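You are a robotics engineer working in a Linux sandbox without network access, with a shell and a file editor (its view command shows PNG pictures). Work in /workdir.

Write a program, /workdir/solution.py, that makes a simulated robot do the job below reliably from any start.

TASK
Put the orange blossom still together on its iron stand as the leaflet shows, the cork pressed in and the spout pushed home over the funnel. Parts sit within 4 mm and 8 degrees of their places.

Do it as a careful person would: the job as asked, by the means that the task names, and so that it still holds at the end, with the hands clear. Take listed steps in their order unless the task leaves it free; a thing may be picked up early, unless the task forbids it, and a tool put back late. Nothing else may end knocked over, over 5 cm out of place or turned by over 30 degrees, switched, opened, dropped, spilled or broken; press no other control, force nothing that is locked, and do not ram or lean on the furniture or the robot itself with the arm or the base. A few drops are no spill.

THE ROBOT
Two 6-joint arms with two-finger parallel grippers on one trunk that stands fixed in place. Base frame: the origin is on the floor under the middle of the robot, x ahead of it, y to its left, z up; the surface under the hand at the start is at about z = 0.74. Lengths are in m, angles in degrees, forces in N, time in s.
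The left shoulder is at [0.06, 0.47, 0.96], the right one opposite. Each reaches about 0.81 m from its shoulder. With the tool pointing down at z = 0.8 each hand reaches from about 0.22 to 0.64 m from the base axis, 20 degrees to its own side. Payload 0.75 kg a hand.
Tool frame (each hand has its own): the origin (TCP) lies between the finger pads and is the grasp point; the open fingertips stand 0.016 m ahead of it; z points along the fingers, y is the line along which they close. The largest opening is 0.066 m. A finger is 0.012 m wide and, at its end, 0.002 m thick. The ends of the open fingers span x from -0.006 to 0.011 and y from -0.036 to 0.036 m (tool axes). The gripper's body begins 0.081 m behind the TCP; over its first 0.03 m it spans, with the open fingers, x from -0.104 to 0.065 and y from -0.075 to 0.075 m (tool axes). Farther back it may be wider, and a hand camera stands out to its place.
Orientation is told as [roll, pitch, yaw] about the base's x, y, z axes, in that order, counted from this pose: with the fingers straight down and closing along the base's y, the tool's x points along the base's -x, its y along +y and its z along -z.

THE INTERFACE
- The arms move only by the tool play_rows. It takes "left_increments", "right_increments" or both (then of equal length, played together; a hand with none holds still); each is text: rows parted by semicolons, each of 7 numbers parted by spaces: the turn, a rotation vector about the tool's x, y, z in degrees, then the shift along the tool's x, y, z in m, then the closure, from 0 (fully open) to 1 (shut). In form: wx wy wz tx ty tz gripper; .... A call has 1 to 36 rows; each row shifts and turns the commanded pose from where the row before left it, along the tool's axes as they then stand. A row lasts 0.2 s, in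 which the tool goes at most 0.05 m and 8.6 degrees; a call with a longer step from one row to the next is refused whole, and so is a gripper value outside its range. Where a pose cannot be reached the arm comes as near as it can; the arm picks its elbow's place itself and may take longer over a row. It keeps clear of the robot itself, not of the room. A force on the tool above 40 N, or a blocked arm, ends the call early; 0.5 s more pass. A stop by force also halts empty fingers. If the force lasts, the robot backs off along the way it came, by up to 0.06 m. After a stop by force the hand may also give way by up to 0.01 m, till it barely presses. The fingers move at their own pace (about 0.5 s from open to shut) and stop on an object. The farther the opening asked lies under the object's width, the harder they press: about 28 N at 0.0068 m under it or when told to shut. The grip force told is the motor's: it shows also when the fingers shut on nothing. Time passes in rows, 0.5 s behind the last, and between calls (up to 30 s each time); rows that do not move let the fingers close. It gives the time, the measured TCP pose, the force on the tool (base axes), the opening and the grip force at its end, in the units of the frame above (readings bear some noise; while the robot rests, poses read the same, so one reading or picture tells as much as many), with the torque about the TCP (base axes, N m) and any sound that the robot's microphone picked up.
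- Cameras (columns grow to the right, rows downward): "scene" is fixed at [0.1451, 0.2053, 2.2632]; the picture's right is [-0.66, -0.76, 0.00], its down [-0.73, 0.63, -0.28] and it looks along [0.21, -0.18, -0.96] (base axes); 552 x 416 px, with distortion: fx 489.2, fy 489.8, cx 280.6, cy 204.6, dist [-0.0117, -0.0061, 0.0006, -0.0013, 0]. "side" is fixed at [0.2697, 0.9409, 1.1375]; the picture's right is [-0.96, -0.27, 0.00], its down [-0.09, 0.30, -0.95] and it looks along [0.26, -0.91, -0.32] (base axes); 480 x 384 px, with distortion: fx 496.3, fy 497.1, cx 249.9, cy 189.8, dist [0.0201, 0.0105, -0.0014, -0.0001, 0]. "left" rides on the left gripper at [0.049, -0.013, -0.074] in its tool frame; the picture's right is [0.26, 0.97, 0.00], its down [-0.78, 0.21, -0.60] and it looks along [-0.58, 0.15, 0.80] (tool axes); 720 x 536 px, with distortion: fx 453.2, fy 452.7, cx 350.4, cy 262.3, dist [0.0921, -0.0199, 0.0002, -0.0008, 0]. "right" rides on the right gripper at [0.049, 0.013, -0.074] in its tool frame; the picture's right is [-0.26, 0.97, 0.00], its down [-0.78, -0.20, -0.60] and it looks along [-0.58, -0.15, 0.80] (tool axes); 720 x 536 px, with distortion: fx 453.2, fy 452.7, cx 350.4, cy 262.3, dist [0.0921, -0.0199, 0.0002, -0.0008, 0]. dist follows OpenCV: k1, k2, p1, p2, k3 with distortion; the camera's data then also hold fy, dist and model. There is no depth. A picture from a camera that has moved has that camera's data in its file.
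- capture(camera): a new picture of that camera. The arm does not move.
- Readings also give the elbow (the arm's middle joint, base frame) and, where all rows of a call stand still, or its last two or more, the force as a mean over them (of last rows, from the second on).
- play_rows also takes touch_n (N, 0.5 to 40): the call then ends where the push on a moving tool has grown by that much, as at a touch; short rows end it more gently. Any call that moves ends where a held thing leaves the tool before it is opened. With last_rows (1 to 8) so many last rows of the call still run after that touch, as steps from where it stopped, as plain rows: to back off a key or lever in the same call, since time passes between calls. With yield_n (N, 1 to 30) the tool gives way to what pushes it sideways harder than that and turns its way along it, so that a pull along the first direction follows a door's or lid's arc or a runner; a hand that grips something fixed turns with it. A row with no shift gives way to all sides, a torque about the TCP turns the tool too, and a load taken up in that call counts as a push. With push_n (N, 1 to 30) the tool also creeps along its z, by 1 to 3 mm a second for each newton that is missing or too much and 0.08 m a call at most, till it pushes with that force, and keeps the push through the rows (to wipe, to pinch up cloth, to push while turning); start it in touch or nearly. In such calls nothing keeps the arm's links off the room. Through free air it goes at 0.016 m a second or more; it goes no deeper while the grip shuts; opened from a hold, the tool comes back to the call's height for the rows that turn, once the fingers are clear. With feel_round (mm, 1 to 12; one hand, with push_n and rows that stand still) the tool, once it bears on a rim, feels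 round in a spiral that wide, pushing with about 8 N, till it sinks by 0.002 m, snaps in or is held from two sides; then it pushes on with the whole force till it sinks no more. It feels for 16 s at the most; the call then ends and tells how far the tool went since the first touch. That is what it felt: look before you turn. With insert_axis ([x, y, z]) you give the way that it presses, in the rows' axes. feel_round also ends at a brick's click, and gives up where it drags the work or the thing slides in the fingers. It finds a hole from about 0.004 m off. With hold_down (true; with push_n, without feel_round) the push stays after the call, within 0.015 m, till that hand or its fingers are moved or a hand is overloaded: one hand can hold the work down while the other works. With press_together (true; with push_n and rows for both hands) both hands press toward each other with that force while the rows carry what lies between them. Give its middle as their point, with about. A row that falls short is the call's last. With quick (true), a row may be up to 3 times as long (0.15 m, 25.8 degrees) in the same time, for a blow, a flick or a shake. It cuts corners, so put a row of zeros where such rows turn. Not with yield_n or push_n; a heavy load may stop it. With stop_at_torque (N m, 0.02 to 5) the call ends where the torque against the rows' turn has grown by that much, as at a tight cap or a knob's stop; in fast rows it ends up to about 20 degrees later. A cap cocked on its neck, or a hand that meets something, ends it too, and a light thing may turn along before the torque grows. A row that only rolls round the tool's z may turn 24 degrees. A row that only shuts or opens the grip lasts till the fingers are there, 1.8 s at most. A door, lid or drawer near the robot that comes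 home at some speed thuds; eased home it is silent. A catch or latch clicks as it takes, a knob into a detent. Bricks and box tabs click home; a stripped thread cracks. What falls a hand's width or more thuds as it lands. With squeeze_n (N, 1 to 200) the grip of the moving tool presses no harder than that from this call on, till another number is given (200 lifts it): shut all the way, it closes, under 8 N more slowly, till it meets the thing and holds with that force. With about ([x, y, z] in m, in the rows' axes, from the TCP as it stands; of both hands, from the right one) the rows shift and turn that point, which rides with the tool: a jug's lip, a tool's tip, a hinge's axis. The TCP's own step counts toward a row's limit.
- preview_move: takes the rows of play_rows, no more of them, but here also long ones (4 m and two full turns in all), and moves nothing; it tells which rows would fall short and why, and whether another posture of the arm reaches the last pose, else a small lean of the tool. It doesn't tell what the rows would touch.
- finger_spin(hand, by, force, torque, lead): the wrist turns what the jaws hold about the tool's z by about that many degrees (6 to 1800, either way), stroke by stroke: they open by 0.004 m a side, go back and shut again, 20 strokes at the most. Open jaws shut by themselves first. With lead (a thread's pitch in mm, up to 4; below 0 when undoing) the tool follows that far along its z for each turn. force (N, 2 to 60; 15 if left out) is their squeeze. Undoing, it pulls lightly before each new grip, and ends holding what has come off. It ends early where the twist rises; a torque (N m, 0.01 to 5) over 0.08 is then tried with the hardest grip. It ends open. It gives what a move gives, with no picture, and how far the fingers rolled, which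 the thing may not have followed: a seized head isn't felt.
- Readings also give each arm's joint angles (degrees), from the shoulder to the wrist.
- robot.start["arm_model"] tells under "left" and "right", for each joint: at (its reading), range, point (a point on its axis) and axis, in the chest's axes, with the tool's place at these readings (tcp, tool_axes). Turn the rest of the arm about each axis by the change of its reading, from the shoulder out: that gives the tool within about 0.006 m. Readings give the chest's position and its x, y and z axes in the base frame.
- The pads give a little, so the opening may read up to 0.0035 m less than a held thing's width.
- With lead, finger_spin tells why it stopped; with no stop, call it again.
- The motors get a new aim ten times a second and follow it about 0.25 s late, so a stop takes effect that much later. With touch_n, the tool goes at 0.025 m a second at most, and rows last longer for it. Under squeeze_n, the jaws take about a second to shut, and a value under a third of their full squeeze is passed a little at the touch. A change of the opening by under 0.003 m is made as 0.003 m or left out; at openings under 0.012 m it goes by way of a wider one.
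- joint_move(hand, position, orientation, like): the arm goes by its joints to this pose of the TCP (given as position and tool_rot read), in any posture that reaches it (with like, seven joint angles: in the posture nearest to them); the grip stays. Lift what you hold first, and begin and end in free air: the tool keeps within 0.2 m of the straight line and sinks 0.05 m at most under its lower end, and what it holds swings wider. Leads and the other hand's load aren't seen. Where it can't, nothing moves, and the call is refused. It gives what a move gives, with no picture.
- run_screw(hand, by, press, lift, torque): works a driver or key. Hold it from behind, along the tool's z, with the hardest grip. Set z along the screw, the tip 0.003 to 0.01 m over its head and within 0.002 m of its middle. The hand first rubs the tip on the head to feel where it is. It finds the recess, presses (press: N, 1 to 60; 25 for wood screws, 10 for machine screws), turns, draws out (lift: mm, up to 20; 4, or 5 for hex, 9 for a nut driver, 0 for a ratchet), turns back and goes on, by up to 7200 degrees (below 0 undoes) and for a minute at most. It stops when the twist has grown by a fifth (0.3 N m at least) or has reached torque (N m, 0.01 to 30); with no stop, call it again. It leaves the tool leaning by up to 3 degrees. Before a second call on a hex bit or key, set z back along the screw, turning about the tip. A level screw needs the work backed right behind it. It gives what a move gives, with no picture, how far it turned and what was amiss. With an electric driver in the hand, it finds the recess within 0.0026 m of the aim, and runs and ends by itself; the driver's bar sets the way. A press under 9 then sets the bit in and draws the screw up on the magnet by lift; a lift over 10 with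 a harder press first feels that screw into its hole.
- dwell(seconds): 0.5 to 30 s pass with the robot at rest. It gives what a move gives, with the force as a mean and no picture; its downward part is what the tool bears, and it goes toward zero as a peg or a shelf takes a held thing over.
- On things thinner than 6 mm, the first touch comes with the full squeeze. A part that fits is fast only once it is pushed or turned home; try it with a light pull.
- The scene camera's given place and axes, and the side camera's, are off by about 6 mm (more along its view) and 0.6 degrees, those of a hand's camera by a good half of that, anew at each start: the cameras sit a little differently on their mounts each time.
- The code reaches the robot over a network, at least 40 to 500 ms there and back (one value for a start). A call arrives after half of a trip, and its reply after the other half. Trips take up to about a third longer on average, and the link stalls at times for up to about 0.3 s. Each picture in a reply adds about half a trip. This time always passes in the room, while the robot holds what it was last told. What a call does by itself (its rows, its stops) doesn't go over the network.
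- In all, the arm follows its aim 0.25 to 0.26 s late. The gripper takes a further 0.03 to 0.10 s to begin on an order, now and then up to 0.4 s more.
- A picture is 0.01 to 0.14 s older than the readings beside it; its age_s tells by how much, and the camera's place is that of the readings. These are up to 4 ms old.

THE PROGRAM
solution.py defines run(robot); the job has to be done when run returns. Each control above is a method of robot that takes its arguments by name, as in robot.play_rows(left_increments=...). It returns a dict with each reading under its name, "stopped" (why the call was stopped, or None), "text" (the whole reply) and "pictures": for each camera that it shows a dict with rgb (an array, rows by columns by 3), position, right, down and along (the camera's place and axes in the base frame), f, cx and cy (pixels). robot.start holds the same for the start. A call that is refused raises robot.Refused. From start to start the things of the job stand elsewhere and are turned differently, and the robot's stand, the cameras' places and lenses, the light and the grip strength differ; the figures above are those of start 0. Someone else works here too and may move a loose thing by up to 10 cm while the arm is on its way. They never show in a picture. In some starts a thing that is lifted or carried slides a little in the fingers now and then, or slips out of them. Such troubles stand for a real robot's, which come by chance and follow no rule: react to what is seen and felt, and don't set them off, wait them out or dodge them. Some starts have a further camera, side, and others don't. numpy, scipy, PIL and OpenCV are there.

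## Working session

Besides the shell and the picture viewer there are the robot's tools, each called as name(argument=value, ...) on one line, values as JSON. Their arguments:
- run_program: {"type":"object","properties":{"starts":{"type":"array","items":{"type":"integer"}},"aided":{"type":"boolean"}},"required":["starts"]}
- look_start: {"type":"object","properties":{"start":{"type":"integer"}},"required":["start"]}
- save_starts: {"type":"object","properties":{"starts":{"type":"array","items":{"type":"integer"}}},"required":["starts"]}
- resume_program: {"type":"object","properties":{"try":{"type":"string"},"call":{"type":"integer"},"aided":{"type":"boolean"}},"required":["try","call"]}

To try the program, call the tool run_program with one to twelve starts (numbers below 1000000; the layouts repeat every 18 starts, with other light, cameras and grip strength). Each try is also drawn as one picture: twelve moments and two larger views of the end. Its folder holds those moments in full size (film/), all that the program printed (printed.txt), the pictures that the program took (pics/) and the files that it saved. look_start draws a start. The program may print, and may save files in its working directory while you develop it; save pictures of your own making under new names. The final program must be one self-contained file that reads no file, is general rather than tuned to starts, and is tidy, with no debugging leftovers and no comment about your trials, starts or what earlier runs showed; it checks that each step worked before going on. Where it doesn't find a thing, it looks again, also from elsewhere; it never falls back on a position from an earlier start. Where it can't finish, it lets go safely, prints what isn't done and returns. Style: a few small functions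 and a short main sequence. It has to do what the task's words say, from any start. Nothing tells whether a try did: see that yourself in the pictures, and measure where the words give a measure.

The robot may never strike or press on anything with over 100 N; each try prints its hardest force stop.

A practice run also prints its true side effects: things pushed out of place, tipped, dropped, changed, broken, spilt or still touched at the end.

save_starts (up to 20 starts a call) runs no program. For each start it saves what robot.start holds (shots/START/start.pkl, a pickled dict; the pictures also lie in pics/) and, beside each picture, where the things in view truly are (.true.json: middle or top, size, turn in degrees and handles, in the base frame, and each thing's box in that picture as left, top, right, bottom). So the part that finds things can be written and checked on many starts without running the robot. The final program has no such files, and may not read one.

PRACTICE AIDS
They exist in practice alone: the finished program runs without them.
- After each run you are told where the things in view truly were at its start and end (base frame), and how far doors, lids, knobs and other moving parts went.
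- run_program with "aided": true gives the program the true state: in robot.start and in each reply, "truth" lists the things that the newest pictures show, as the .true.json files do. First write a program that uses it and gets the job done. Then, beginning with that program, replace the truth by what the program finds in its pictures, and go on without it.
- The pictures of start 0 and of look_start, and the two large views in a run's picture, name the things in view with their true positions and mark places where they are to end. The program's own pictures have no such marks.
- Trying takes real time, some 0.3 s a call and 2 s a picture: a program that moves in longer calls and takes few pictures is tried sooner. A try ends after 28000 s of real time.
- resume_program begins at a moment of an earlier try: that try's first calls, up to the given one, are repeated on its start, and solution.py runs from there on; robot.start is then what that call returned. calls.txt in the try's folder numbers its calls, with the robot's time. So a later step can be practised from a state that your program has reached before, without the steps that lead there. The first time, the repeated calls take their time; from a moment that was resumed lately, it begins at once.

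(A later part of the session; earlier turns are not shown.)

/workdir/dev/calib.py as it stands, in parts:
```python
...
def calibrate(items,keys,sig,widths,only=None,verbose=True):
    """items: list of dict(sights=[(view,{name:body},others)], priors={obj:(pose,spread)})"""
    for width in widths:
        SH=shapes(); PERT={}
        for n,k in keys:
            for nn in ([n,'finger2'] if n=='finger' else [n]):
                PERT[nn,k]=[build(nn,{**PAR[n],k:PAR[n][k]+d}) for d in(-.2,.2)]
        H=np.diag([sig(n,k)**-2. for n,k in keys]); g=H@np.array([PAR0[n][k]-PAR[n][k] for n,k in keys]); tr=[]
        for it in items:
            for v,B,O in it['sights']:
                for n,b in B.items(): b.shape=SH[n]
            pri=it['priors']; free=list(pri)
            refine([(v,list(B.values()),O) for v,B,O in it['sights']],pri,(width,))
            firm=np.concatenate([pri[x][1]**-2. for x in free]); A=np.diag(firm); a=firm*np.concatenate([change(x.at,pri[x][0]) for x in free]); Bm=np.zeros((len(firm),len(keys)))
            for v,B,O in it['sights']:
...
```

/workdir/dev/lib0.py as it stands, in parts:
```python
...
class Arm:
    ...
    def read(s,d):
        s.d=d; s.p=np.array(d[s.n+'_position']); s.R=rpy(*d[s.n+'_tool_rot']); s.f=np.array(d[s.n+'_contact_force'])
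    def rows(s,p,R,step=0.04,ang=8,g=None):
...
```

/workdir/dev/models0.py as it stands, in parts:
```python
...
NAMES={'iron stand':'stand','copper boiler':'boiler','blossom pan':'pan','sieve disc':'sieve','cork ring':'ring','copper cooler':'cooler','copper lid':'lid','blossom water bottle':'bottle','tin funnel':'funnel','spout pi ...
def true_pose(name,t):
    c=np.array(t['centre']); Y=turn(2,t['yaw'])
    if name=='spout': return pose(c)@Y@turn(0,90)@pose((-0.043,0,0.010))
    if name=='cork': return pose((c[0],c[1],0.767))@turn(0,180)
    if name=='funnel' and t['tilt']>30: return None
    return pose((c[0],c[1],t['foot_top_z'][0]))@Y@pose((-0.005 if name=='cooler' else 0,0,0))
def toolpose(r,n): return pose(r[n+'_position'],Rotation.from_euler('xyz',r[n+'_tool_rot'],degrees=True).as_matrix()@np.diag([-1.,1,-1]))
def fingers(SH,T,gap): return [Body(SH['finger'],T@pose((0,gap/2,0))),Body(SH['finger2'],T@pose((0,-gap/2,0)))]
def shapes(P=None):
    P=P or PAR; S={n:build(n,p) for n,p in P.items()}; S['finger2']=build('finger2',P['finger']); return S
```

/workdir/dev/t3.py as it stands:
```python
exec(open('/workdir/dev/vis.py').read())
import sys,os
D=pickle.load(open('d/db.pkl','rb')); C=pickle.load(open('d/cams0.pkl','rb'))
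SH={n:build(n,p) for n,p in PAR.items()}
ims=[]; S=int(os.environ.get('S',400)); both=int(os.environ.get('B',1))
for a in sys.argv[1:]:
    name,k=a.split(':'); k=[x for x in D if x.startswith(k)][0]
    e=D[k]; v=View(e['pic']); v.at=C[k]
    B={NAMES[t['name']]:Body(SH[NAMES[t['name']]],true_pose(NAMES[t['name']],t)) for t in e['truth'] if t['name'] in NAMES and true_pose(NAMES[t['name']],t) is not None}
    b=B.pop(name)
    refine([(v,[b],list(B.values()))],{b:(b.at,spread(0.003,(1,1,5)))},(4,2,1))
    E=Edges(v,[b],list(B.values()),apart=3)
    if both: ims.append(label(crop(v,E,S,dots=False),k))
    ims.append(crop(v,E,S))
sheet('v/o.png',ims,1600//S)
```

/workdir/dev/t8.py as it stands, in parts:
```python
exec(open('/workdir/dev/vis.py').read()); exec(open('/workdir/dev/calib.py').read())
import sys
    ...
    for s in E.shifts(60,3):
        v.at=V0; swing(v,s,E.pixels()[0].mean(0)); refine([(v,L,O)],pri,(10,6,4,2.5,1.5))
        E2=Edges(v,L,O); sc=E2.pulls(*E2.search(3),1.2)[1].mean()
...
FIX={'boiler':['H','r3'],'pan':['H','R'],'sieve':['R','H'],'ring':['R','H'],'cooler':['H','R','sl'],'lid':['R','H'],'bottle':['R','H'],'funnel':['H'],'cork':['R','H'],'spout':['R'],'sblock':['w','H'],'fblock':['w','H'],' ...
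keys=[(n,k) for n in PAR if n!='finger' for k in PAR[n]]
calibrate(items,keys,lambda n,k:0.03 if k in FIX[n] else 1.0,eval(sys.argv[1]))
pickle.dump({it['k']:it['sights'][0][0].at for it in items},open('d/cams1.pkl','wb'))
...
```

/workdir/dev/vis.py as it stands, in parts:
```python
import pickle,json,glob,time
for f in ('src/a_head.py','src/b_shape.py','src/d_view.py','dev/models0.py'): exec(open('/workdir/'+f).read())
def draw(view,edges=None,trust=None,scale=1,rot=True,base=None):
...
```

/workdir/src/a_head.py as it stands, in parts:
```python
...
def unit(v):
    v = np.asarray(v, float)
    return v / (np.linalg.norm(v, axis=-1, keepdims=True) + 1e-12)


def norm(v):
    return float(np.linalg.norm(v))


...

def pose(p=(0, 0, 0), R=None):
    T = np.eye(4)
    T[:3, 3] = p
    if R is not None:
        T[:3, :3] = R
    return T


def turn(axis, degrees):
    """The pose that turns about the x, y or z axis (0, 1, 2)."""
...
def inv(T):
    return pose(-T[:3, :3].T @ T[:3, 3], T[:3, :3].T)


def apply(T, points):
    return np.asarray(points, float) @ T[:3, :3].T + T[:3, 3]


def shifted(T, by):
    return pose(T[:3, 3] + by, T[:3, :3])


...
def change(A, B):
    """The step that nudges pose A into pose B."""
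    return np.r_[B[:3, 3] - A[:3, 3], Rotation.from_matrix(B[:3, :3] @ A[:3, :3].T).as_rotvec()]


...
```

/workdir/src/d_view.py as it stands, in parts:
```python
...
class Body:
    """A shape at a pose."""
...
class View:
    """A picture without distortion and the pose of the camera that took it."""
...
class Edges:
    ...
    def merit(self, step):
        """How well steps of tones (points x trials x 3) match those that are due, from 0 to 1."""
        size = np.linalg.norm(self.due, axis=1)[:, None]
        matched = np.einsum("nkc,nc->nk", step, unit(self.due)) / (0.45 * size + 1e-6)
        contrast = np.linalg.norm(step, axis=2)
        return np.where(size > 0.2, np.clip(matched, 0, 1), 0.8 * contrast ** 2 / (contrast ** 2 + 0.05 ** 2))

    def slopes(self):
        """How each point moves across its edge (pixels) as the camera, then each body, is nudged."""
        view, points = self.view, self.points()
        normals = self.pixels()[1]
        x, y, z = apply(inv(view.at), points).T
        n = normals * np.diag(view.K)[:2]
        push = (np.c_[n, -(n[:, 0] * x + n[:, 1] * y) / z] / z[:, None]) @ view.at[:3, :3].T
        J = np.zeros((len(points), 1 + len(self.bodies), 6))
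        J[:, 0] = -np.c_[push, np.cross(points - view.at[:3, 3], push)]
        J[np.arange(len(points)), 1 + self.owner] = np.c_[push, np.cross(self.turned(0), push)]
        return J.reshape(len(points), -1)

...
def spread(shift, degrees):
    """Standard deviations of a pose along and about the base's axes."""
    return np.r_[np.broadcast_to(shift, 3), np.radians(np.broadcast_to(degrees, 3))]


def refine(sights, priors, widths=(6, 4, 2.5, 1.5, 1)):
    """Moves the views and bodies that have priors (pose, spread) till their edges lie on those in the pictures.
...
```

```bash
cd /workdir && python3 - <<'EOF'
s=open('src/b_shape.py').read()
a=s.index('LOOKS = '); b=s.index('Lathe = ')
s=s[:a]+'''LOOKS = np.array([[0, 0, 0], [.28, .46, 0], [.14, .44, 0], [.15, .31, 0], [.21, .28, .15],
                  [.04, .08, .6], [.05, .1, 0], [-.03, -.05, .03], [.03, .06, .65]])
'''+s[b:]
open('src/b_shape.py','w').write(s)
s=open('src/d_view.py').read()
a=s.index('        matched = np.einsum'); b=s.index('    def slopes')
s=s[:a]+'''        matched = np.clip(np.einsum("nkc,nc->nk", step, unit(self.due)) / (0.6 * size + 1e-6), 0, 1)
        contrast, known = (step * step).sum(2), np.minimum(size / 0.18, 1)
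        return known * matched + (1 - known) * 0.8 * contrast / (contrast + 0.05 ** 2)

'''+s[b:]
open('src/d_view.py','w').write(s)
s=open('dev/t8.py').read()
s=s.replace("calibrate(items,keys","for n,k in keys:\n    if k not in FIX[n]: PAR0[n][k]=PAR[n][k]\ncalibrate(items,keys")
open('dev/t8.py','w').write(s)
s=open('dev/t3.py').read().replace('cams0','cams1').replace("    refine([","    if 0: refine([")
open('dev/t3.py','w').write(s)
EOF
export OMP_NUM_THREADS=1; python3 dev/t8.py "(3,2,1.5,1,1)" | head -22; S=530 B=0 python3 dev/t3.py stand:s8_24 stand:s5_09 stand:s8_23 pan:s5_03 pan:s5_02 cooler:s8_22 cooler:s9_13 funnel:s8_11 bottle:s8_19
```

```text
width 3 trust 0.845 step 1.09
width 2 trust 0.821 step 0.63
width 1.5 trust 0.804 step 0.69
width 1 trust 0.766 step 0.59
width 1 trust 0.766 step 0.40
stand xb=-60.0 xs=90.0 Rb=56.1 rb=53.1 Rs=32.6 rs=32.5 h=4.4 H=16.8 x0=-130.0 x1=130.0 w0=33.9 w1=17.5 cr=29.5 cr1=20.0? ch=2.1
boiler rf=47.9 zf=13.9 r1=58.4 z1=25.0 r2=68.5 z2=39.5 r3=70.5 z3=54.8 r4=65.3 z4=71.5 r5=56.4 z5=83.6 rn=56.1 zn=90.1? ri=52.9 H=100.0 zb=98.5?
pan r0=50.3 r1=53.4 z1=4.2? z2=17.7 r3=64.7 z3=15.0? z4=64.4 R=72.7 z5=65.1 H=73.0 rl=72.7 rl2=70.2 zl=69.0 ri=61.0 zi=15.9 rh=48.2 zb=45.9
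sieve R=55.4 h=3.4 rs=7.0 zs=16.7 rk=10.8 H=30.9
ring R=68.0 r=60.2 H=9.9
cooler r0=57.1 r1=58.3 z1=5.6? z2=16.9 R=68.9 z3=21.4 z4=24.1 rw=66.1 ri=62.9 H=105.0 zb=50.1 zt=103.5? sz=31.9 sr=4.7 sl=106.0 cx=86.2 cz=46.9 cH=80.0 cR=10.4 cr=7.3 cl=65.1 pr=5.9 br=8.8 bl=70.0
lid r0=58.8 z1=7.1 R=68.0 z2=8.8 r3=46.1? z3=17.4 r4=20.0? z4=21.9? rs=7.1 z5=24.0? zs=35.6 rk=10.5 H=50.0
bottle R=26.8 z1=59.8 r2=21.8 z2=73.7 rn=11.4 z3=83.6 H=104.0 ri=7.8
funnel r0=5.6 r1=7.0 z1=4.1? z2=12.7 R=25.5 z3=35.7 H=46.0 ri=25.5 zi=39.0? rh=4.8 zh=19.7?
cork r0=5.8 r1=7.0 z1=3.5 z2=11.4 R=11.0 H=27.0
spout R=8.5 ri=7.1 L=36.6 L2=43.0 r=5.0 xe=79.7 br=14.3 ze=-27.0 ro=0.0?
sblock w=21.9 H=17.9 r=7.9
fblock w=25.0 H=21.9 r=7.9
BG -> COPPER 22750 [ 0.12  0.14 -0.07] [0.28 0.45 0.21] [0.34 0.6  0.39]
BG -> BRASS 3297 [ 0.09  0.28 -0.14] [0.13 0.43 0.2 ] [0.18 0.58 0.36]
BG -> CORK 8479 [ 0.13  0.27 -0.15] [0.15 0.32 0.03] [0.17 0.42 0.23]
BG -> WOOD 2549 [0.16 0.14 0.18] [0.22 0.29 0.42] [0.26 0.38 0.61]
```

View /workdir/v/o.png

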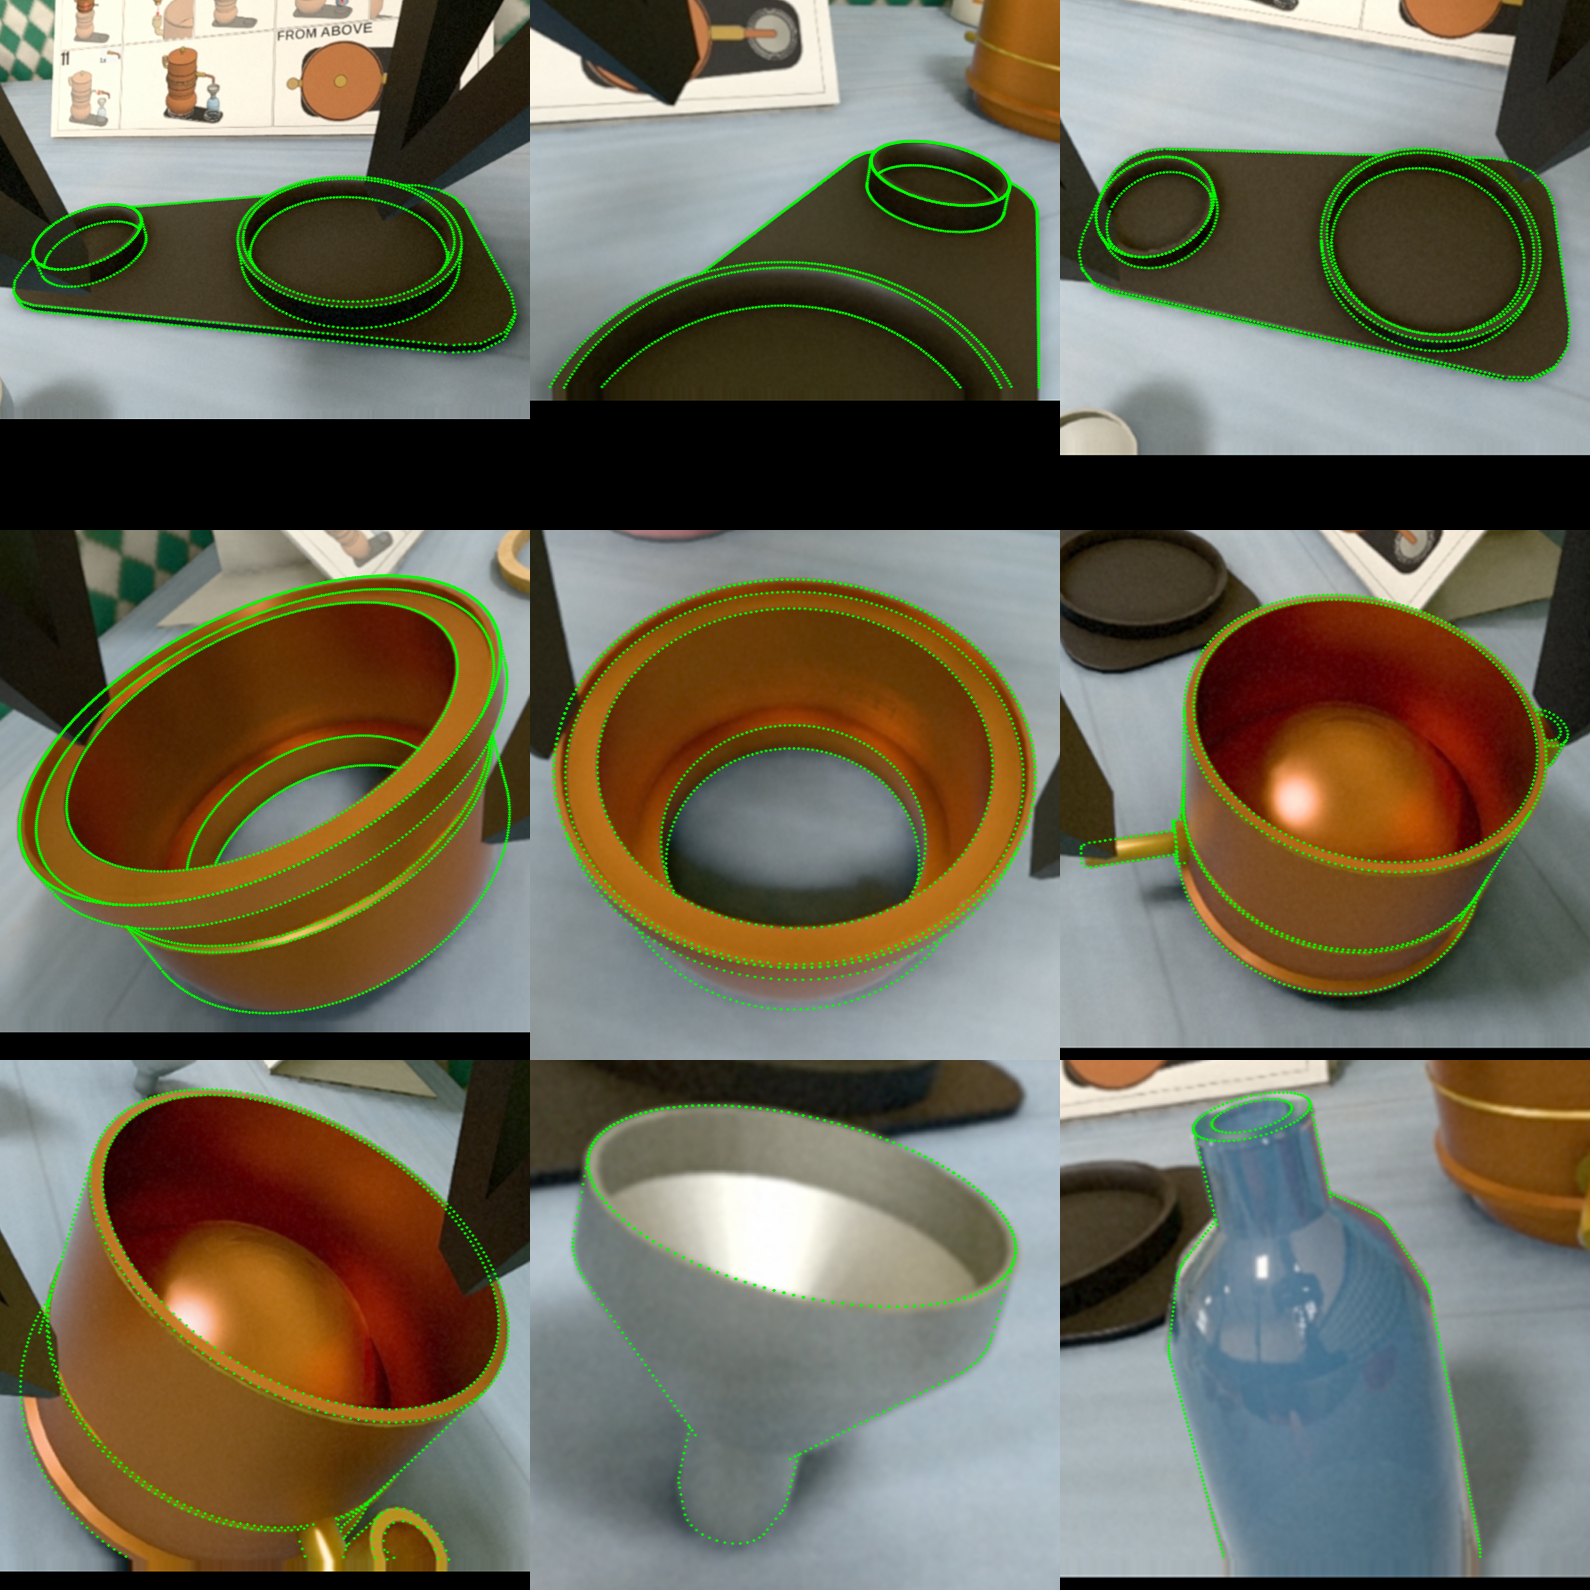

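```bash
cd /workdir && python3 - <<'EOF'
import json
P=json.load(open('d/par.json'))
P['stand'].update(Rs=33.5,rs=31,ch=2.2); P['pan'].update(rl=72); P['funnel'].update(ri=24.2,zi=37); P['spout'].update(ri=6.5)
json.dump(P,open('d/par.json','w'))
EOF
cat > dev/t9.py <<'EOF'
exec(open('/workdir/dev/vis.py').read()); exec(open('/workdir/dev/calib.py').read())
np.set_printoptions(precision=2,suppress=True,linewidth=150)
D=pickle.load(open('d/db.pkl','rb')); MO=pickle.load(open('d/mounts.pkl','rb')); SH=shapes(); C=pickle.load(open('d/cams1.pkl','rb'))
out=[]
for k,at in C.items():
    e=D[k]; n=e['cam']; M=MO[e['start'],n]; v=View(e['pic']); v.at=at; T=toolpose(e['read'],n)
    O=fingers(SH,at@inv(M),0.066)
    B=[Body(SH[NAMES[t['name']]],true_pose(NAMES[t['name']],t)) for t in e['truth'] if t['name'] in NAMES and true_pose(NAMES[t['name']],t) is not None]
    pri={v:(at,spread(0.05,15))}
    for b in B: pri[b]=(b.at,spread((.0004,.0004,.0001),(.1,.1,.3)))
    cov=refine([(v,B,O)],pri,(1.5,1,1))[:6,:6]
    out.append(dict(k=k,start=e['start'],n=n,q=np.array(e['read'][n+'_joint angles'])[[0,1,3,4,5,6]],T=T,M=M,cam=v.at,cov=cov,f=e['read'][n+'_contact_force']))
pickle.dump(out,open('d/err.pkl','wb'))
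EOF
OMP_NUM_THREADS=1 python3 dev/t9.py
cat > dev/t10.py <<'EOF'
exec(open('/workdir/dev/vis.py').read())
np.set_printoptions(precision=2,suppress=True,linewidth=150)
O=pickle.load(open('d/err.pkl','rb'))
def chain(side,q):
    m=-side; T=pose((0.06,0.47*side,0.96)); ax=[]
    for i,(a,s,off) in enumerate(((2,m,(0,0,0)),(1,1,(0.06,0,0.3)),(1,1,(0,0,0.3)),(2,m,(0,0,0)),(1,1,(0,0,0)),(2,m,(0,0,0.1998)))):
        ax.append((T[:3,3].copy(),s*T[:3,a])); T=T@turn(a,s*q[i])@pose(off)
    return T,ax
def jac(ax,p): return np.array([np.r_[np.cross(a,p-o),a] for o,a in ax]).T
groups=sorted({(o['start'],o['n']) for o in O})
for model in ('none','offs','offs+sag','offs+sag+mount','offs+sag+mount+base'):
    NP=18; n=len(groups)*NP+4; H=np.zeros((n,n)); g=np.zeros(n); rows=[]
    for o in O:
        side=1 if o['n']=='left' else -1; T,ax=chain(side,o['q']); cam=o['T']@o['M']; y=change(cam,o['cam']); J=jac(ax,cam[:3,3]); gi=groups.index((o['start'],o['n']))*NP
        A=np.zeros((6,n)); A[:,gi:gi+6]=J
        A[:3,gi+6:gi+9]=cam[:3,:3]; A[3:,gi+9:gi+12]=cam[:3,:3]
        A[:3,gi+12:gi+15]=np.eye(3); A[3:,gi+15:gi+18]=np.eye(3); A[:3,gi+15:gi+18]=np.cross(np.eye(3),cam[:3,3]-ax[0][0]).T
        el,wr,hd=ax[2][0],ax[3][0],T[:3,3]-0.1*T[:3,2]
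        ms=[((ax[1][0]+el)/2,1,0.8),((el+wr)/2,2,0.8),(hd,5,0.9)]
        tau=np.array([sum(m*np.cross(p-ax[j][0],[0,0,-9.8])@ax[j][1] for p,l,m in ms if j<=l) for j in range(6)])
        for c,j in enumerate((1,2,3,4)): A[:,n-4+c]=J[:,j]*tau[j]
        S=o['cov']+J@J.T*np.radians(0.15)**2; W=np.linalg.inv(S); H+=A.T@W@A; g+=A.T@W@y; rows.append((A,y,S,o,J,T))
    on=lambda w: 1 if w in model else 1e-5
    sg=np.r_[np.tile(np.r_[np.full(6,np.radians(2))*on('offs'),np.full(3,0.0007)*on('mount'),np.full(3,np.radians(.3))*on('mount'),np.full(3,0.003)*on('base'),np.full(3,np.radians(.3))*on('base')],len(groups)),np.full(4,0.01)*on('sag')]
    x=np.linalg.solve(H+np.diag(sg**-2.),g)
    r=np.array([y-A@x for A,y,S,o,J,T in rows]); chi=np.array([a@np.linalg.solve(S,a) for a,(A,y,S,*_) in zip(r,rows)]); good=np.array([np.sqrt(np.diag(S)[:3]).max()<0.003 for A,y,S,*_ in rows])
    print(model,'chi',np.percentile(chi,[25,50,75,90]),'rms',good.sum(),np.sqrt((r[good]**2).mean(0))*np.r_[[1000]*3,[57.3]*3],'sag deg/Nm',np.degrees(x[-4:]))
    if model=='offs+sag+mount':
        for i,gp in enumerate(groups): print(gp,np.degrees(x[i*NP:i*NP+6]))
        jr=np.array([np.degrees(np.radians(0.5)**2*J.T@np.linalg.solve(o['cov']+J@J.T*np.radians(0.5)**2,a)) for a,(A,y,S,o,J,T) in zip(r,rows)]); print('joint resid',jr[good].std(0))
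print('fk',np.abs([change(T,o['T']) for A,y,S,o,J,T in rows]).max(0)*1000)
EOF
python3 dev/t10.py
```

```text
none chi [ 97.45 205.01 409.56 661.51] rms 116 [3.95 3.79 2.29 1.76 1.6  2.6 ] sag deg/Nm [-0.  0. -0. -0.]
offs chi [ 4.64  9.14 20.07 37.37] rms 116 [1.72 1.96 1.56 0.23 0.36 0.56] sag deg/Nm [ 0.  0.  0. -0.]
offs+sag chi [ 4.75  8.36 19.85 35.49] rms 116 [1.72 1.99 1.55 0.22 0.35 0.57] sag deg/Nm [ 0.02  0.01  0.44 -0.22]
offs+sag+mount chi [ 3.64  6.21 11.95 18.84] rms 116 [1.47 1.87 1.45 0.21 0.26 0.54] sag deg/Nm [ 0.02 -0.02  0.05 -0.25]
(5, 'left') [ 0.16 -0.22  0.16 -0.66 -0.   -0.02]
(5, 'right') [-0.37  0.42 -0.6   0.34  1.61  0.7 ]
(6, 'left') [-0.53  0.09 -0.27  1.56  0.94 -0.08]
(6, 'right') [-0.82  0.07 -0.35  2.3   0.79  1.35]
(8, 'left') [ 0.03 -0.42  0.44  0.79 -0.66  4.14]
(8, 'right') [-0.36 -0.   -0.04  0.82  0.15  1.51]
(9, 'left') [-0.03 -0.17 -0.04 -0.21  0.51  1.99]
(9, 'right') [ 1.1  -0.87  1.07 -1.94 -2.11  2.05]
(10, 'left') [-1.15  0.49 -0.91  2.74  2.38 -2.02]
(10, 'right') [ 1.13 -1.3   1.96 -2.08 -3.38  0.71]
(13, 'left') [-0.54 -0.14 -0.    1.5   0.15 -2.12]
(13, 'right') [-1.11 -0.64  0.85  3.35 -1.78  2.15]
(14, 'left') [ 0.71  0.53 -1.05 -2.89  2.05 -1.5 ]
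(14, 'right') [ 0.57 -0.63  0.72 -1.13 -1.29  0.8 ]
joint resid [0.18 0.23 0.31 0.24 0.33 0.42]
offs+sag+mount+base chi [ 1.43  2.49  4.72 10.44] rms 116 [0.94 1.33 1.   0.18 0.22 0.54] sag deg/Nm [ 0.01 -0.05 -0.13 -0.25]
fk [0.86 0.96 1.09 2.71 2.64 3.42]
```

```bash
cd /workdir && python3 - <<'EOF'
import pickle,numpy as np
for i in (0,1,5):
    s=pickle.load(open(f'shots/{i}/start.pkl','rb'))
    print({k:v for k,v in s.items() if 'chest' in k}); 
    if i==0: print(s['arm_model']['left']); print(list(s))
EOF
cat > src/c_kin.py <<'EOF'


# ---------------------------------------------------------------- the arms' geometry

# Joint by joint: the axis it turns about and the link that follows it.
LINKS = ((2, (0, 0, 0)), (1, (0.06, 0, 0.3)), (1, (0, 0, 0.3)), (2, (0, 0, 0)), (1, (0, 0, 0)), (2, (0, 0, 0.1998)))
UPPER_ARM, FOREARM, WRIST_TO_TCP = (norm(LINKS[i][1]) for i in (1, 2, 5))
BEND = np.degrees(np.arctan2(0.06, 0.3))
# The joint angles that are used: within the ranges, and away from a straight elbow or wrist.
LOWEST, HIGHEST = np.array([-110, -70, 24, -165, 12, -168]), np.array([110, 67, 150, 165, 122, 168])


def shoulder(side):
    return np.array([0.06, 0.47 * side, 0.96])


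def links(side, joints):
    """The poses of the six joints and of the tool. Side is 1 for the left arm and -1 for the right."""
    joints = np.asarray(joints, float)
    T, poses = pose(shoulder(side)), []
    for i, (axis, link) in enumerate(LINKS):
        T = T @ turn(axis, joints[..., i] * (-side if axis == 2 else 1))
        poses.append(T)
        T = T @ pose(link)
    return np.stack([*poses, T], -3)


def joint_slopes(side, joints):
    """How the tool is nudged by a radian of each joint."""
    poses = links(side, joints)
    axes = np.array([T[:3, axis] * (-side if axis == 2 else 1) for T, (axis, _) in zip(poses, LINKS)])
    return np.c_[np.cross(axes, poses[6, :3, 3] - poses[:6, :3, 3]), axes].T


def joints_for(side, tool):
    """The joint angles for tool poses; out of reach, the elbow comes out straight."""
    x, y, z = np.moveaxis(tool[..., :3, 3] - WRIST_TO_TCP * tool[..., :3, 2] - shoulder(side), -1, 0)
    d = np.sqrt(x * x + y * y + z * z)
    swing = np.degrees(np.arctan2(y, x))
    inner = np.arccos(np.clip((UPPER_ARM ** 2 + d * d - FOREARM ** 2) / (2 * UPPER_ARM * d), -1, 1))
    lift = np.degrees(np.arctan2(np.hypot(x, y), z) - inner) - BEND
    elbow = np.degrees(np.arccos(np.clip((d * d - UPPER_ARM ** 2 - FOREARM ** 2) / (2 * UPPER_ARM * FOREARM), -1, 1))) + BEND
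    M = turn(1, -lift - elbow) @ turn(2, -swing) @ tool
    wrist = np.degrees([np.arctan2(M[..., 1, 2], M[..., 0, 2]), np.arccos(np.clip(M[..., 2, 2], -1, 1)),
                        np.arctan2(M[..., 2, 1], -M[..., 2, 0])])
    return np.stack([-side * swing, lift, elbow, -side * wrist[0], wrist[1], -side * wrist[2]], -1)


def pointing(azimuth, tilt, spin=0):
    """A tool that leans from straight down towards the azimuth, its camera on the lower side unless spun."""
    return turn(2, azimuth) @ turn(1, 180 - np.asarray(tilt, float)) @ turn(2, spin)


def between(A, B, shares):
    """Poses on the straight way from A to B."""
    steps = np.outer(shares, change(A, B))
    return pose(A[:3, 3] + steps[:, :3], Rotation.from_rotvec(steps[:, 3:]).as_matrix() @ A[:3, :3])
EOF
python3 - <<'EOF'
s=open('/workdir/src/a_head.py').read()
a=s.index('def pose('); b=s.index('def apply(')
s=s[:a]+'''def pose(p=(0, 0, 0), R=np.eye(3)):
    """A pose, or an array of them."""
    T = np.zeros(np.broadcast_shapes(np.shape(p)[:-1], R.shape[:-2]) + (4, 4))
    T[..., :3, :3], T[..., :3, 3], T[..., 3, 3] = R, p, 1
    return T


def turn(axis, degrees):
    """The pose that turns about the x, y or z axis (0, 1, 2)."""
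    c, s = np.cos(np.radians(degrees)), np.sin(np.radians(degrees))
    i, j = (axis + 1) % 3, (axis + 2) % 3
    T = pose(np.zeros(np.shape(degrees) + (3,)))
    T[..., i, i], T[..., i, j], T[..., j, i], T[..., j, j] = c, -s, s, c
    return T


def inv(T):
    return np.linalg.inv(T)


'''+s[b:]
s=s.replace("return np.asarray(points, float) @ T[:3, :3].T + T[:3, 3]","""points = np.asarray(points, float)
    return points @ np.swapaxes(T[..., :3, :3], -1, -2) + (T[..., None, :3, 3] if T.ndim > 2 else T[:3, 3])""")
s=s.replace("return pose(T[:3, 3] + by, T[:3, :3])","return pose(T[..., :3, 3] + by, T[..., :3, :3])")
open('/workdir/src/a_head.py','w').write(s)
EOF
cat > dev/x1.py <<'EOF'
import pickle
def toolpose(r,n): return pose(r[n+'_position'],Rotation.from_euler('xyz',r[n+'_tool_rot'],degrees=True).as_matrix()@np.diag([-1.,1,-1]))
class A:
    def __init__(s,robot,n): s.r=robot; s.n=n; s.side=1 if n=='left' else -1; s.cmd=toolpose(robot.start,n); s.g=0
    def play(s,poses,**k):
        rows=[]
        for T in poses:
            D=inv(s.cmd)@T; s.cmd=T
            rows.append(' '.join('%.6f'%v for v in [*Rotation.from_matrix(D[:3,:3]).as_rotvec(degrees=True),*D[:3,3],s.g]))
        for i in range(0,len(rows),36): d=s.r.play_rows(**{s.n+'_increments':'; '.join(rows[i:i+36])},**k)
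        s.d=d; return d
    def go(s,T,v=0.04,**k):
        c=change(s.cmd,T); n=int(max(1,np.ceil(norm(c[:3])/v),np.ceil(np.degrees(norm(c[3:]))/8)))
        return s.play(between(s.cmd,T,np.arange(1,n+1)/n),**k)
def run(robot):
    L,R=A(robot,'left'),A(robot,'right'); log=[]; pics=[]
    R.go(pose((0.3,-0.5,1.08))@pointing(0,0))
    for T in (pose((0.5,0.05,0.93))@pointing(-45,40),pose((0.42,0.45,0.95))@pointing(0,10),pose((0.5,0.1,0.97))@pointing(0,90,90)):
        L.go(T); q0=joints_for(1,T)
        for u in [0,.3,.6,.9,1.2,1.5,2,2.5,3,2.7,2.4,2.1,1.8,1.5,1.2,.9,.6,.3,0,-.5,-1,-1.5,-2,-3,-2.5,-2,-1.5,-1,-.5,0,.5,1,-2,2,2,2]:
            q=q0+u*np.array([1,-1,1,1,1,1]); d=L.go(links(1,q)[6]); log.append((q,{k:v for k,v in d.items() if k.startswith('left') or k in('clock','stopped')}))
        L.go(T)
    # the left gripper as the right camera sees it
    R.go(pose((0.40,-0.17,1.0))@pointing(60,60))
    for T,g in ((pose((0.5,0.08,0.97))@pointing(-30,40),0),(pose((0.5,0.08,0.97))@pointing(-30,40),0.9),(pose((0.5,0.08,0.97))@pointing(-30,40,90),0),(pose((0.48,0.06,1.0))@pointing(-90,75),0),(pose((0.48,0.08,0.97))@pointing(-30,30,-90),0.9)):
        L.g=g; L.go(T); d=L.go(T); pics.append((d,robot.capture(camera='right')))
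    pickle.dump((log,pics,robot.start),open('log.pkl','wb'))
EOF
cat src/a_head.py src/c_kin.py dev/x1.py > solution.py; python3 - <<'EOF'
exec(open('/workdir/solution.py').read())
for T in (pose((0.5,0.05,0.93))@pointing(-45,40),pose((0.42,0.45,0.95))@pointing(0,10),pose((0.5,0.1,0.97))@pointing(0,90,90),pose((0.5,0.08,0.97))@pointing(-30,40,90),pose((0.48,0.06,1.0))@pointing(-90,75),pose((0.48,0.08,0.97))@pointing(-30,30,-90)):
    q=joints_for(1,T); print(q.round(1),abs(links(1,q)[6]-T).max())
print(joints_for(-1,pose((0.40,-0.17,1.0))@pointing(60,60)))
EOF
```

```text
{'chest position': [-0.0001, -0.0001, 0.9601], 'chest axes': [[1.0, -0.0002, 0.0], [0.0002, 1.0, 0.0], [0.0, 0.0, 1.0]]}
{'at': [60.1, 14.19, 0.0, 70.15, -0.04, 96.42, 60.02], 'range': [[-175.0, 175.0], [-104.0, 70.0], [0.0, 0.0], [2.0, 178.0], [-175.0, 175.0], [-105.0, 126.0], [-175.0, 175.0]], 'point': [[0.06, 0.47, -0.048], [0.06, 0.47, 0.0], [0.06, 0.47, 0.0], [0.1255, 0.3562, 0.2762], [0.2247, 0.1836, 0.296], [0.2743, 0.0974, 0.3058], [0.2736, 0.0986, 0.2011]], 'axis': [[0.0, 0.0, -1.0], [0.8669, 0.4985, 0.0], [0.0, 0.0, 0.0], [0.8669, 0.4985, 0.0], [-0.4961, 0.8627, -0.0986], [0.8669, 0.4986, 0.0007], [0.006, -0.012, 0.9999]], 'slides': [False, False, False, False, False, False, False], 'tcp': [0.2731, 0.0998, 0.1061], 'tool_axes': [[-1.0, 0.0005, 0.0052], [0.0006, 0.9999, 0.012], [-0.0052, 0.012, -0.9999]]}
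['stopped', 'text', 'clock', 'left_position', 'left_tool_rot', 'left_contact_force', 'left_torque', 'left_finger_gap', 'left_gripper_force', 'left_joint angles', 'left_elbow', 'right_position', 'right_tool_rot', 'right_contact_force', 'right_torque', 'right_finger_gap', 'right_gripper_force', 'right_joint angles', 'right_elbow', 'chest position', 'chest axes', 'pictures', 'arm_model']
{'chest position': [-0.0002, -0.0, 0.9602], 'chest axes': [[1.0, -0.0002, 0.0], [0.0002, 1.0, 0.0], [0.0, 0.0, 1.0]]}
{'chest position': [-0.0002, 0.0, 0.96], 'chest axes': [[1.0, 0.0, 0.0], [0.0, 1.0, 0.0], [0.0, 0.0, 1.0]]}
[43.3 29.5 81.6  2.2 28.9 -3.3] 3.3306690738754696e-16
[  3.5  -2.1 114.7  -0.7  57.4   3.9] 1.1102230246251565e-16
[  57.    34.7   97.8 -113.7   66.3   47.5] 2.629682052734994e-16
[ 44.7  23.8  83.1 -16.5  35.1 -65. ] 2.220446049250313e-16
[  27.3   30.8   86.1   87.9   59.2 -112.6] 2.3663351201947516e-16
[ 45.6  25.4  76.6 -10.2  49.4 110.2] 2.220446049250313e-16
[  30.64016492   -3.27103804  126.18979778   88.71421625   25.13250171
 -104.2897192 ]
```

run_program(starts=[1,4], aided=true)

```text
start 1: the program ran to its end; ended at 134 s after 131 calls; force stops 0; side effects: none; picture: runs/010_start1/film.png
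truly, at the start (base frame, m): iron stand middle [0.626, -0.074, 0.748], turned -92.0 degrees; copper boiler middle [0.403, 0.346, 0.79], turned 84.0 degrees; blossom pan middle [0.613, 0.393, 0.776], turned -7.0 degrees; sieve disc middle [0.43, 0.079, 0.755], turned -174.0 degrees; cork ring middle [0.596, 0.162, 0.745], turned -97.0 degrees; copper cooler middle [0.789, -0.435, 0.792], turned 14.0 degrees; copper lid middle [0.496, -0.557, 0.765], turned -56.0 degrees; blossom water bottle middle [0.474, -0.261, 0.792], turned 117.0 degrees; tin funnel middle [0.464, -0.386, 0.763], turned -139.0 degrees; spout pipe middle [0.487, -0.07, 0.748], turned -112.0 degrees; cork stopper middle [0.589, -0.257, 0.753], turned 144.0 degrees; funnel block middle [0.395, -0.165, 0.751], turned -90.0 degrees; stopper block middle [0.385, -0.25, 0.749], turned -90.0 degrees
truly, at the end (base frame, m): iron stand middle [0.626, -0.074, 0.748], turned -92.0 degrees; copper boiler middle [0.403, 0.346, 0.79], turned 84.0 degrees; blossom pan middle [0.613, 0.393, 0.776], turned -7.0 degrees; sieve disc middle [0.43, 0.079, 0.755], turned -174.0 degrees; cork ring middle [0.596, 0.162, 0.745], turned -97.0 degrees; copper cooler middle [0.789, -0.435, 0.792], turned 14.0 degrees; copper lid middle [0.496, -0.557, 0.765], turned -56.0 degrees; blossom water bottle middle [0.474, -0.261, 0.792], turned 117.0 degrees; tin funnel middle [0.464, -0.386, 0.763], turned -139.0 degrees; spout pipe middle [0.487, -0.07, 0.748], turned -112.0 degrees; cork stopper middle [0.589, -0.257, 0.753], turned 144.0 degrees; funnel block middle [0.395, -0.165, 0.751], turned -90.0 degrees; stopper block middle [0.385, -0.25, 0.749], turned -90.0 degrees; leaflet middle [0.868, -0.023, 0.873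], turned -79.0 degrees

start 4: the program ran to its end; ended at 164 s after 131 calls; force stops 0; side effects: none; picture: runs/010_start4/film.png
truly, at the start (base frame, m): iron stand middle [0.593, -0.072, 0.748], turned 33.0 degrees; copper boiler middle [0.488, 0.358, 0.79], turned -159.0 degrees; blossom pan middle [0.724, 0.336, 0.776], turned 94.0 degrees; sieve disc middle [0.368, 0.13, 0.755], turned -1.0 degrees; cork ring middle [0.56, 0.155, 0.745], turned -78.0 degrees; copper cooler middle [0.642, -0.359, 0.792], turned -98.0 degrees; copper lid middle [0.432, -0.537, 0.765], turned 136.0 degrees; blossom water bottle middle [0.5, -0.359, 0.792], turned -139.0 degrees; tin funnel middle [0.493, -0.256, 0.763], turned 115.0 degrees; spout pipe middle [0.408, -0.045, 0.748], turned -86.0 degrees; cork stopper middle [0.436, -0.382, 0.753], turned 44.0 degrees; stopper block middle [0.385, -0.25, 0.749], turned -90.0 degrees; funnel block middle [0.395, -0.165, 0.751], turned -90.0 degrees
truly, at the end (base frame, m): iron stand middle [0.593, -0.072, 0.748], turned 33.0 degrees; copper boiler middle [0.488, 0.358, 0.79], turned -159.0 degrees; blossom pan middle [0.724, 0.336, 0.776], turned 94.0 degrees; sieve disc middle [0.368, 0.13, 0.755], turned -1.0 degrees; cork ring middle [0.56, 0.155, 0.745], turned -78.0 degrees; copper cooler middle [0.642, -0.359, 0.792], turned -98.0 degrees; copper lid middle [0.432, -0.537, 0.765], turned 136.0 degrees; blossom water bottle middle [0.5, -0.359, 0.792], turned -139.0 degrees; tin funnel middle [0.493, -0.256, 0.763], turned 115.0 degrees; spout pipe middle [0.408, -0.045, 0.748], turned -86.0 degrees; cork stopper middle [0.436, -0.382, 0.753], turned 44.0 degrees; funnel block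 middle [0.395, -0.165, 0.751], turned -90.0 degrees; stopper block middle [0.385, -0.25, 0.749], turned -90.0 degrees; leaflet middle [0.887, -0.011, 0.873], turned -83.0 degrees
```

```bash
cd /workdir && cat > dev/t11.py <<'EOF'
exec(open('/workdir/solution.py').read())
try:
    import matplotlib; print('mpl')
except Exception as e: print(e)
np.set_printoptions(precision=2,suppress=True,linewidth=170)
im=np.full((6*230,6*260,3),255,np.uint8)
for si,st in enumerate((1,4)):
    log,pics,s=pickle.load(open(f'runs/010_start{st}/log.pkl','rb'))
    Q=np.array([q for q,d in log]); G=np.array([joints_for(1,toolpose(d,'left')) for q,d in log]); RD=np.array([np.array(d['left_joint angles'])[[0,1,3,4,5,6]] for q,d in log])
    for p in range(3):
        sl=slice(36*p,36*p+36); q0=Q[sl][0]
        for j in range(6):
            ox,oy=j*260+130,(si*3+p)*230+115; P=lambda a,b:(int(ox+35*a),int(oy-35*b))
            for k in range(-3,4): cv2.line(im,P(k,-3),P(k,3),(220,220,220)); cv2.line(im,P(-3,k),P(3,k),(220,220,220))
            cv2.line(im,P(-3,-3),P(3,3),(150,150,150))
            pts=[P(a,b) for a,b in zip(Q[sl,j]-q0[j],G[sl,j]-q0[j])]
            for i,(a,b) in enumerate(zip(pts,pts[1:])): cv2.line(im,a,b,(0,0,255) if i<31 else (255,150,0),1,cv2.LINE_AA); cv2.circle(im,b,2,(0,0,0),-1)
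        print(st,p,'up',(G[sl]-Q[sl])[6:9].mean(0),'down',(G[sl]-Q[sl])[21:24].mean(0))
        print('    F',np.array([log[36*p+i][1]['left_contact_force'] for i in (7,8,22,23,33,34,35)]).ravel())
    print((G-RD).std(0),(G-RD).mean(0))
cv2.imwrite('v/o.png',im)
import glob
print({tuple(np.round(pickle.load(open(f,'rb'))['chest position'],3)) for f in glob.glob('shots/*/start.pkl')})
EOF
python3 dev/t11.py
```

```text
No module named 'matplotlib'
1 0 up [-0.12  1.64 -0.23  0.17 -0.25 -0.03] down [ 0.06 -0.76  0.62  0.95  0.51 -0.45]
    F [ 7.1 -5.3 -1.3  3.8 -3.8 -2.4 -2.3  0.7  1.7 -4.9  4.5  0.8  5.6 -5.4 -1.2  5.5 -4.9 -2.3  5.4 -5.  -1.8]
1 1 up [-0.44  1.21 -0.13  1.05 -0.35 -0.91] down [-0.28 -0.5   1.07  1.65 -0.06 -0.84]
    F [ 6.   0.7 -0.3  5.5 -0.7 -0.7 -5.3 -0.3  0.4 -5.8 -0.3 -0.2  5.4  0.1 -1.   5.3  0.3 -0.1  5.3 -0.2 -0.5]
1 2 up [-0.28  1.49 -0.77  0.26 -0.5  -0.53] down [ 0.24 -0.71  0.43  0.56  0.05  0.14]
    F [ 4.6 -5.2 -2.   4.  -6.7 -3.4 -3.7  3.8  2.  -4.5  5.7  1.7  3.3 -5.3 -3.7  4.2 -5.2 -2.8  3.7 -4.1 -3.5]
[0.04 0.04 0.05 0.07 0.06 0.08] [ 0.   -0.1   0.13 -0.02 -0.06  0.07]
4 0 up [-0.21  1.43 -0.05  0.18 -0.43 -0.29] down [ 0.1  -0.65  0.35  0.76  0.43 -0.18]
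    F [ 5.  -5.6 -1.   4.3 -4.4 -2.2 -4.1  4.1  0.  -4.5  4.   0.   4.6 -4.8 -2.3  4.7 -5.  -1.8  5.9 -5.  -1.9]
4 1 up [-0.77  0.9   0.23  1.31 -0.74 -1.23] down [-0.58 -0.69  1.05  1.91 -0.16 -1.22]
    F [ 6.6  0.2 -0.4  5.4 -0.9 -1.3 -4.8  0.2 -1.1 -5.   0.  -1.3  5.8 -0.3 -1.1  4.9 -0.7 -1.1  5.4 -0.5  0.1]
4 2 up [-0.2   1.4  -0.42  0.08 -0.25 -0.27] down [ 0.16 -0.84  0.36  0.48  0.14  0.27]
    F [ 3.4 -4.2 -3.2  3.2 -4.3 -3.1 -2.9  3.2  1.3 -3.4  3.2  1.1  3.8 -5.1 -2.   3.  -4.8 -3.5  2.8 -4.6 -2.9]
[0.04 0.03 0.05 0.07 0.06 0.08] [-0.   -0.11  0.13 -0.01 -0.06  0.06]
{(np.float64(-0.0), np.float64(-0.0), np.float64(0.96))}
```

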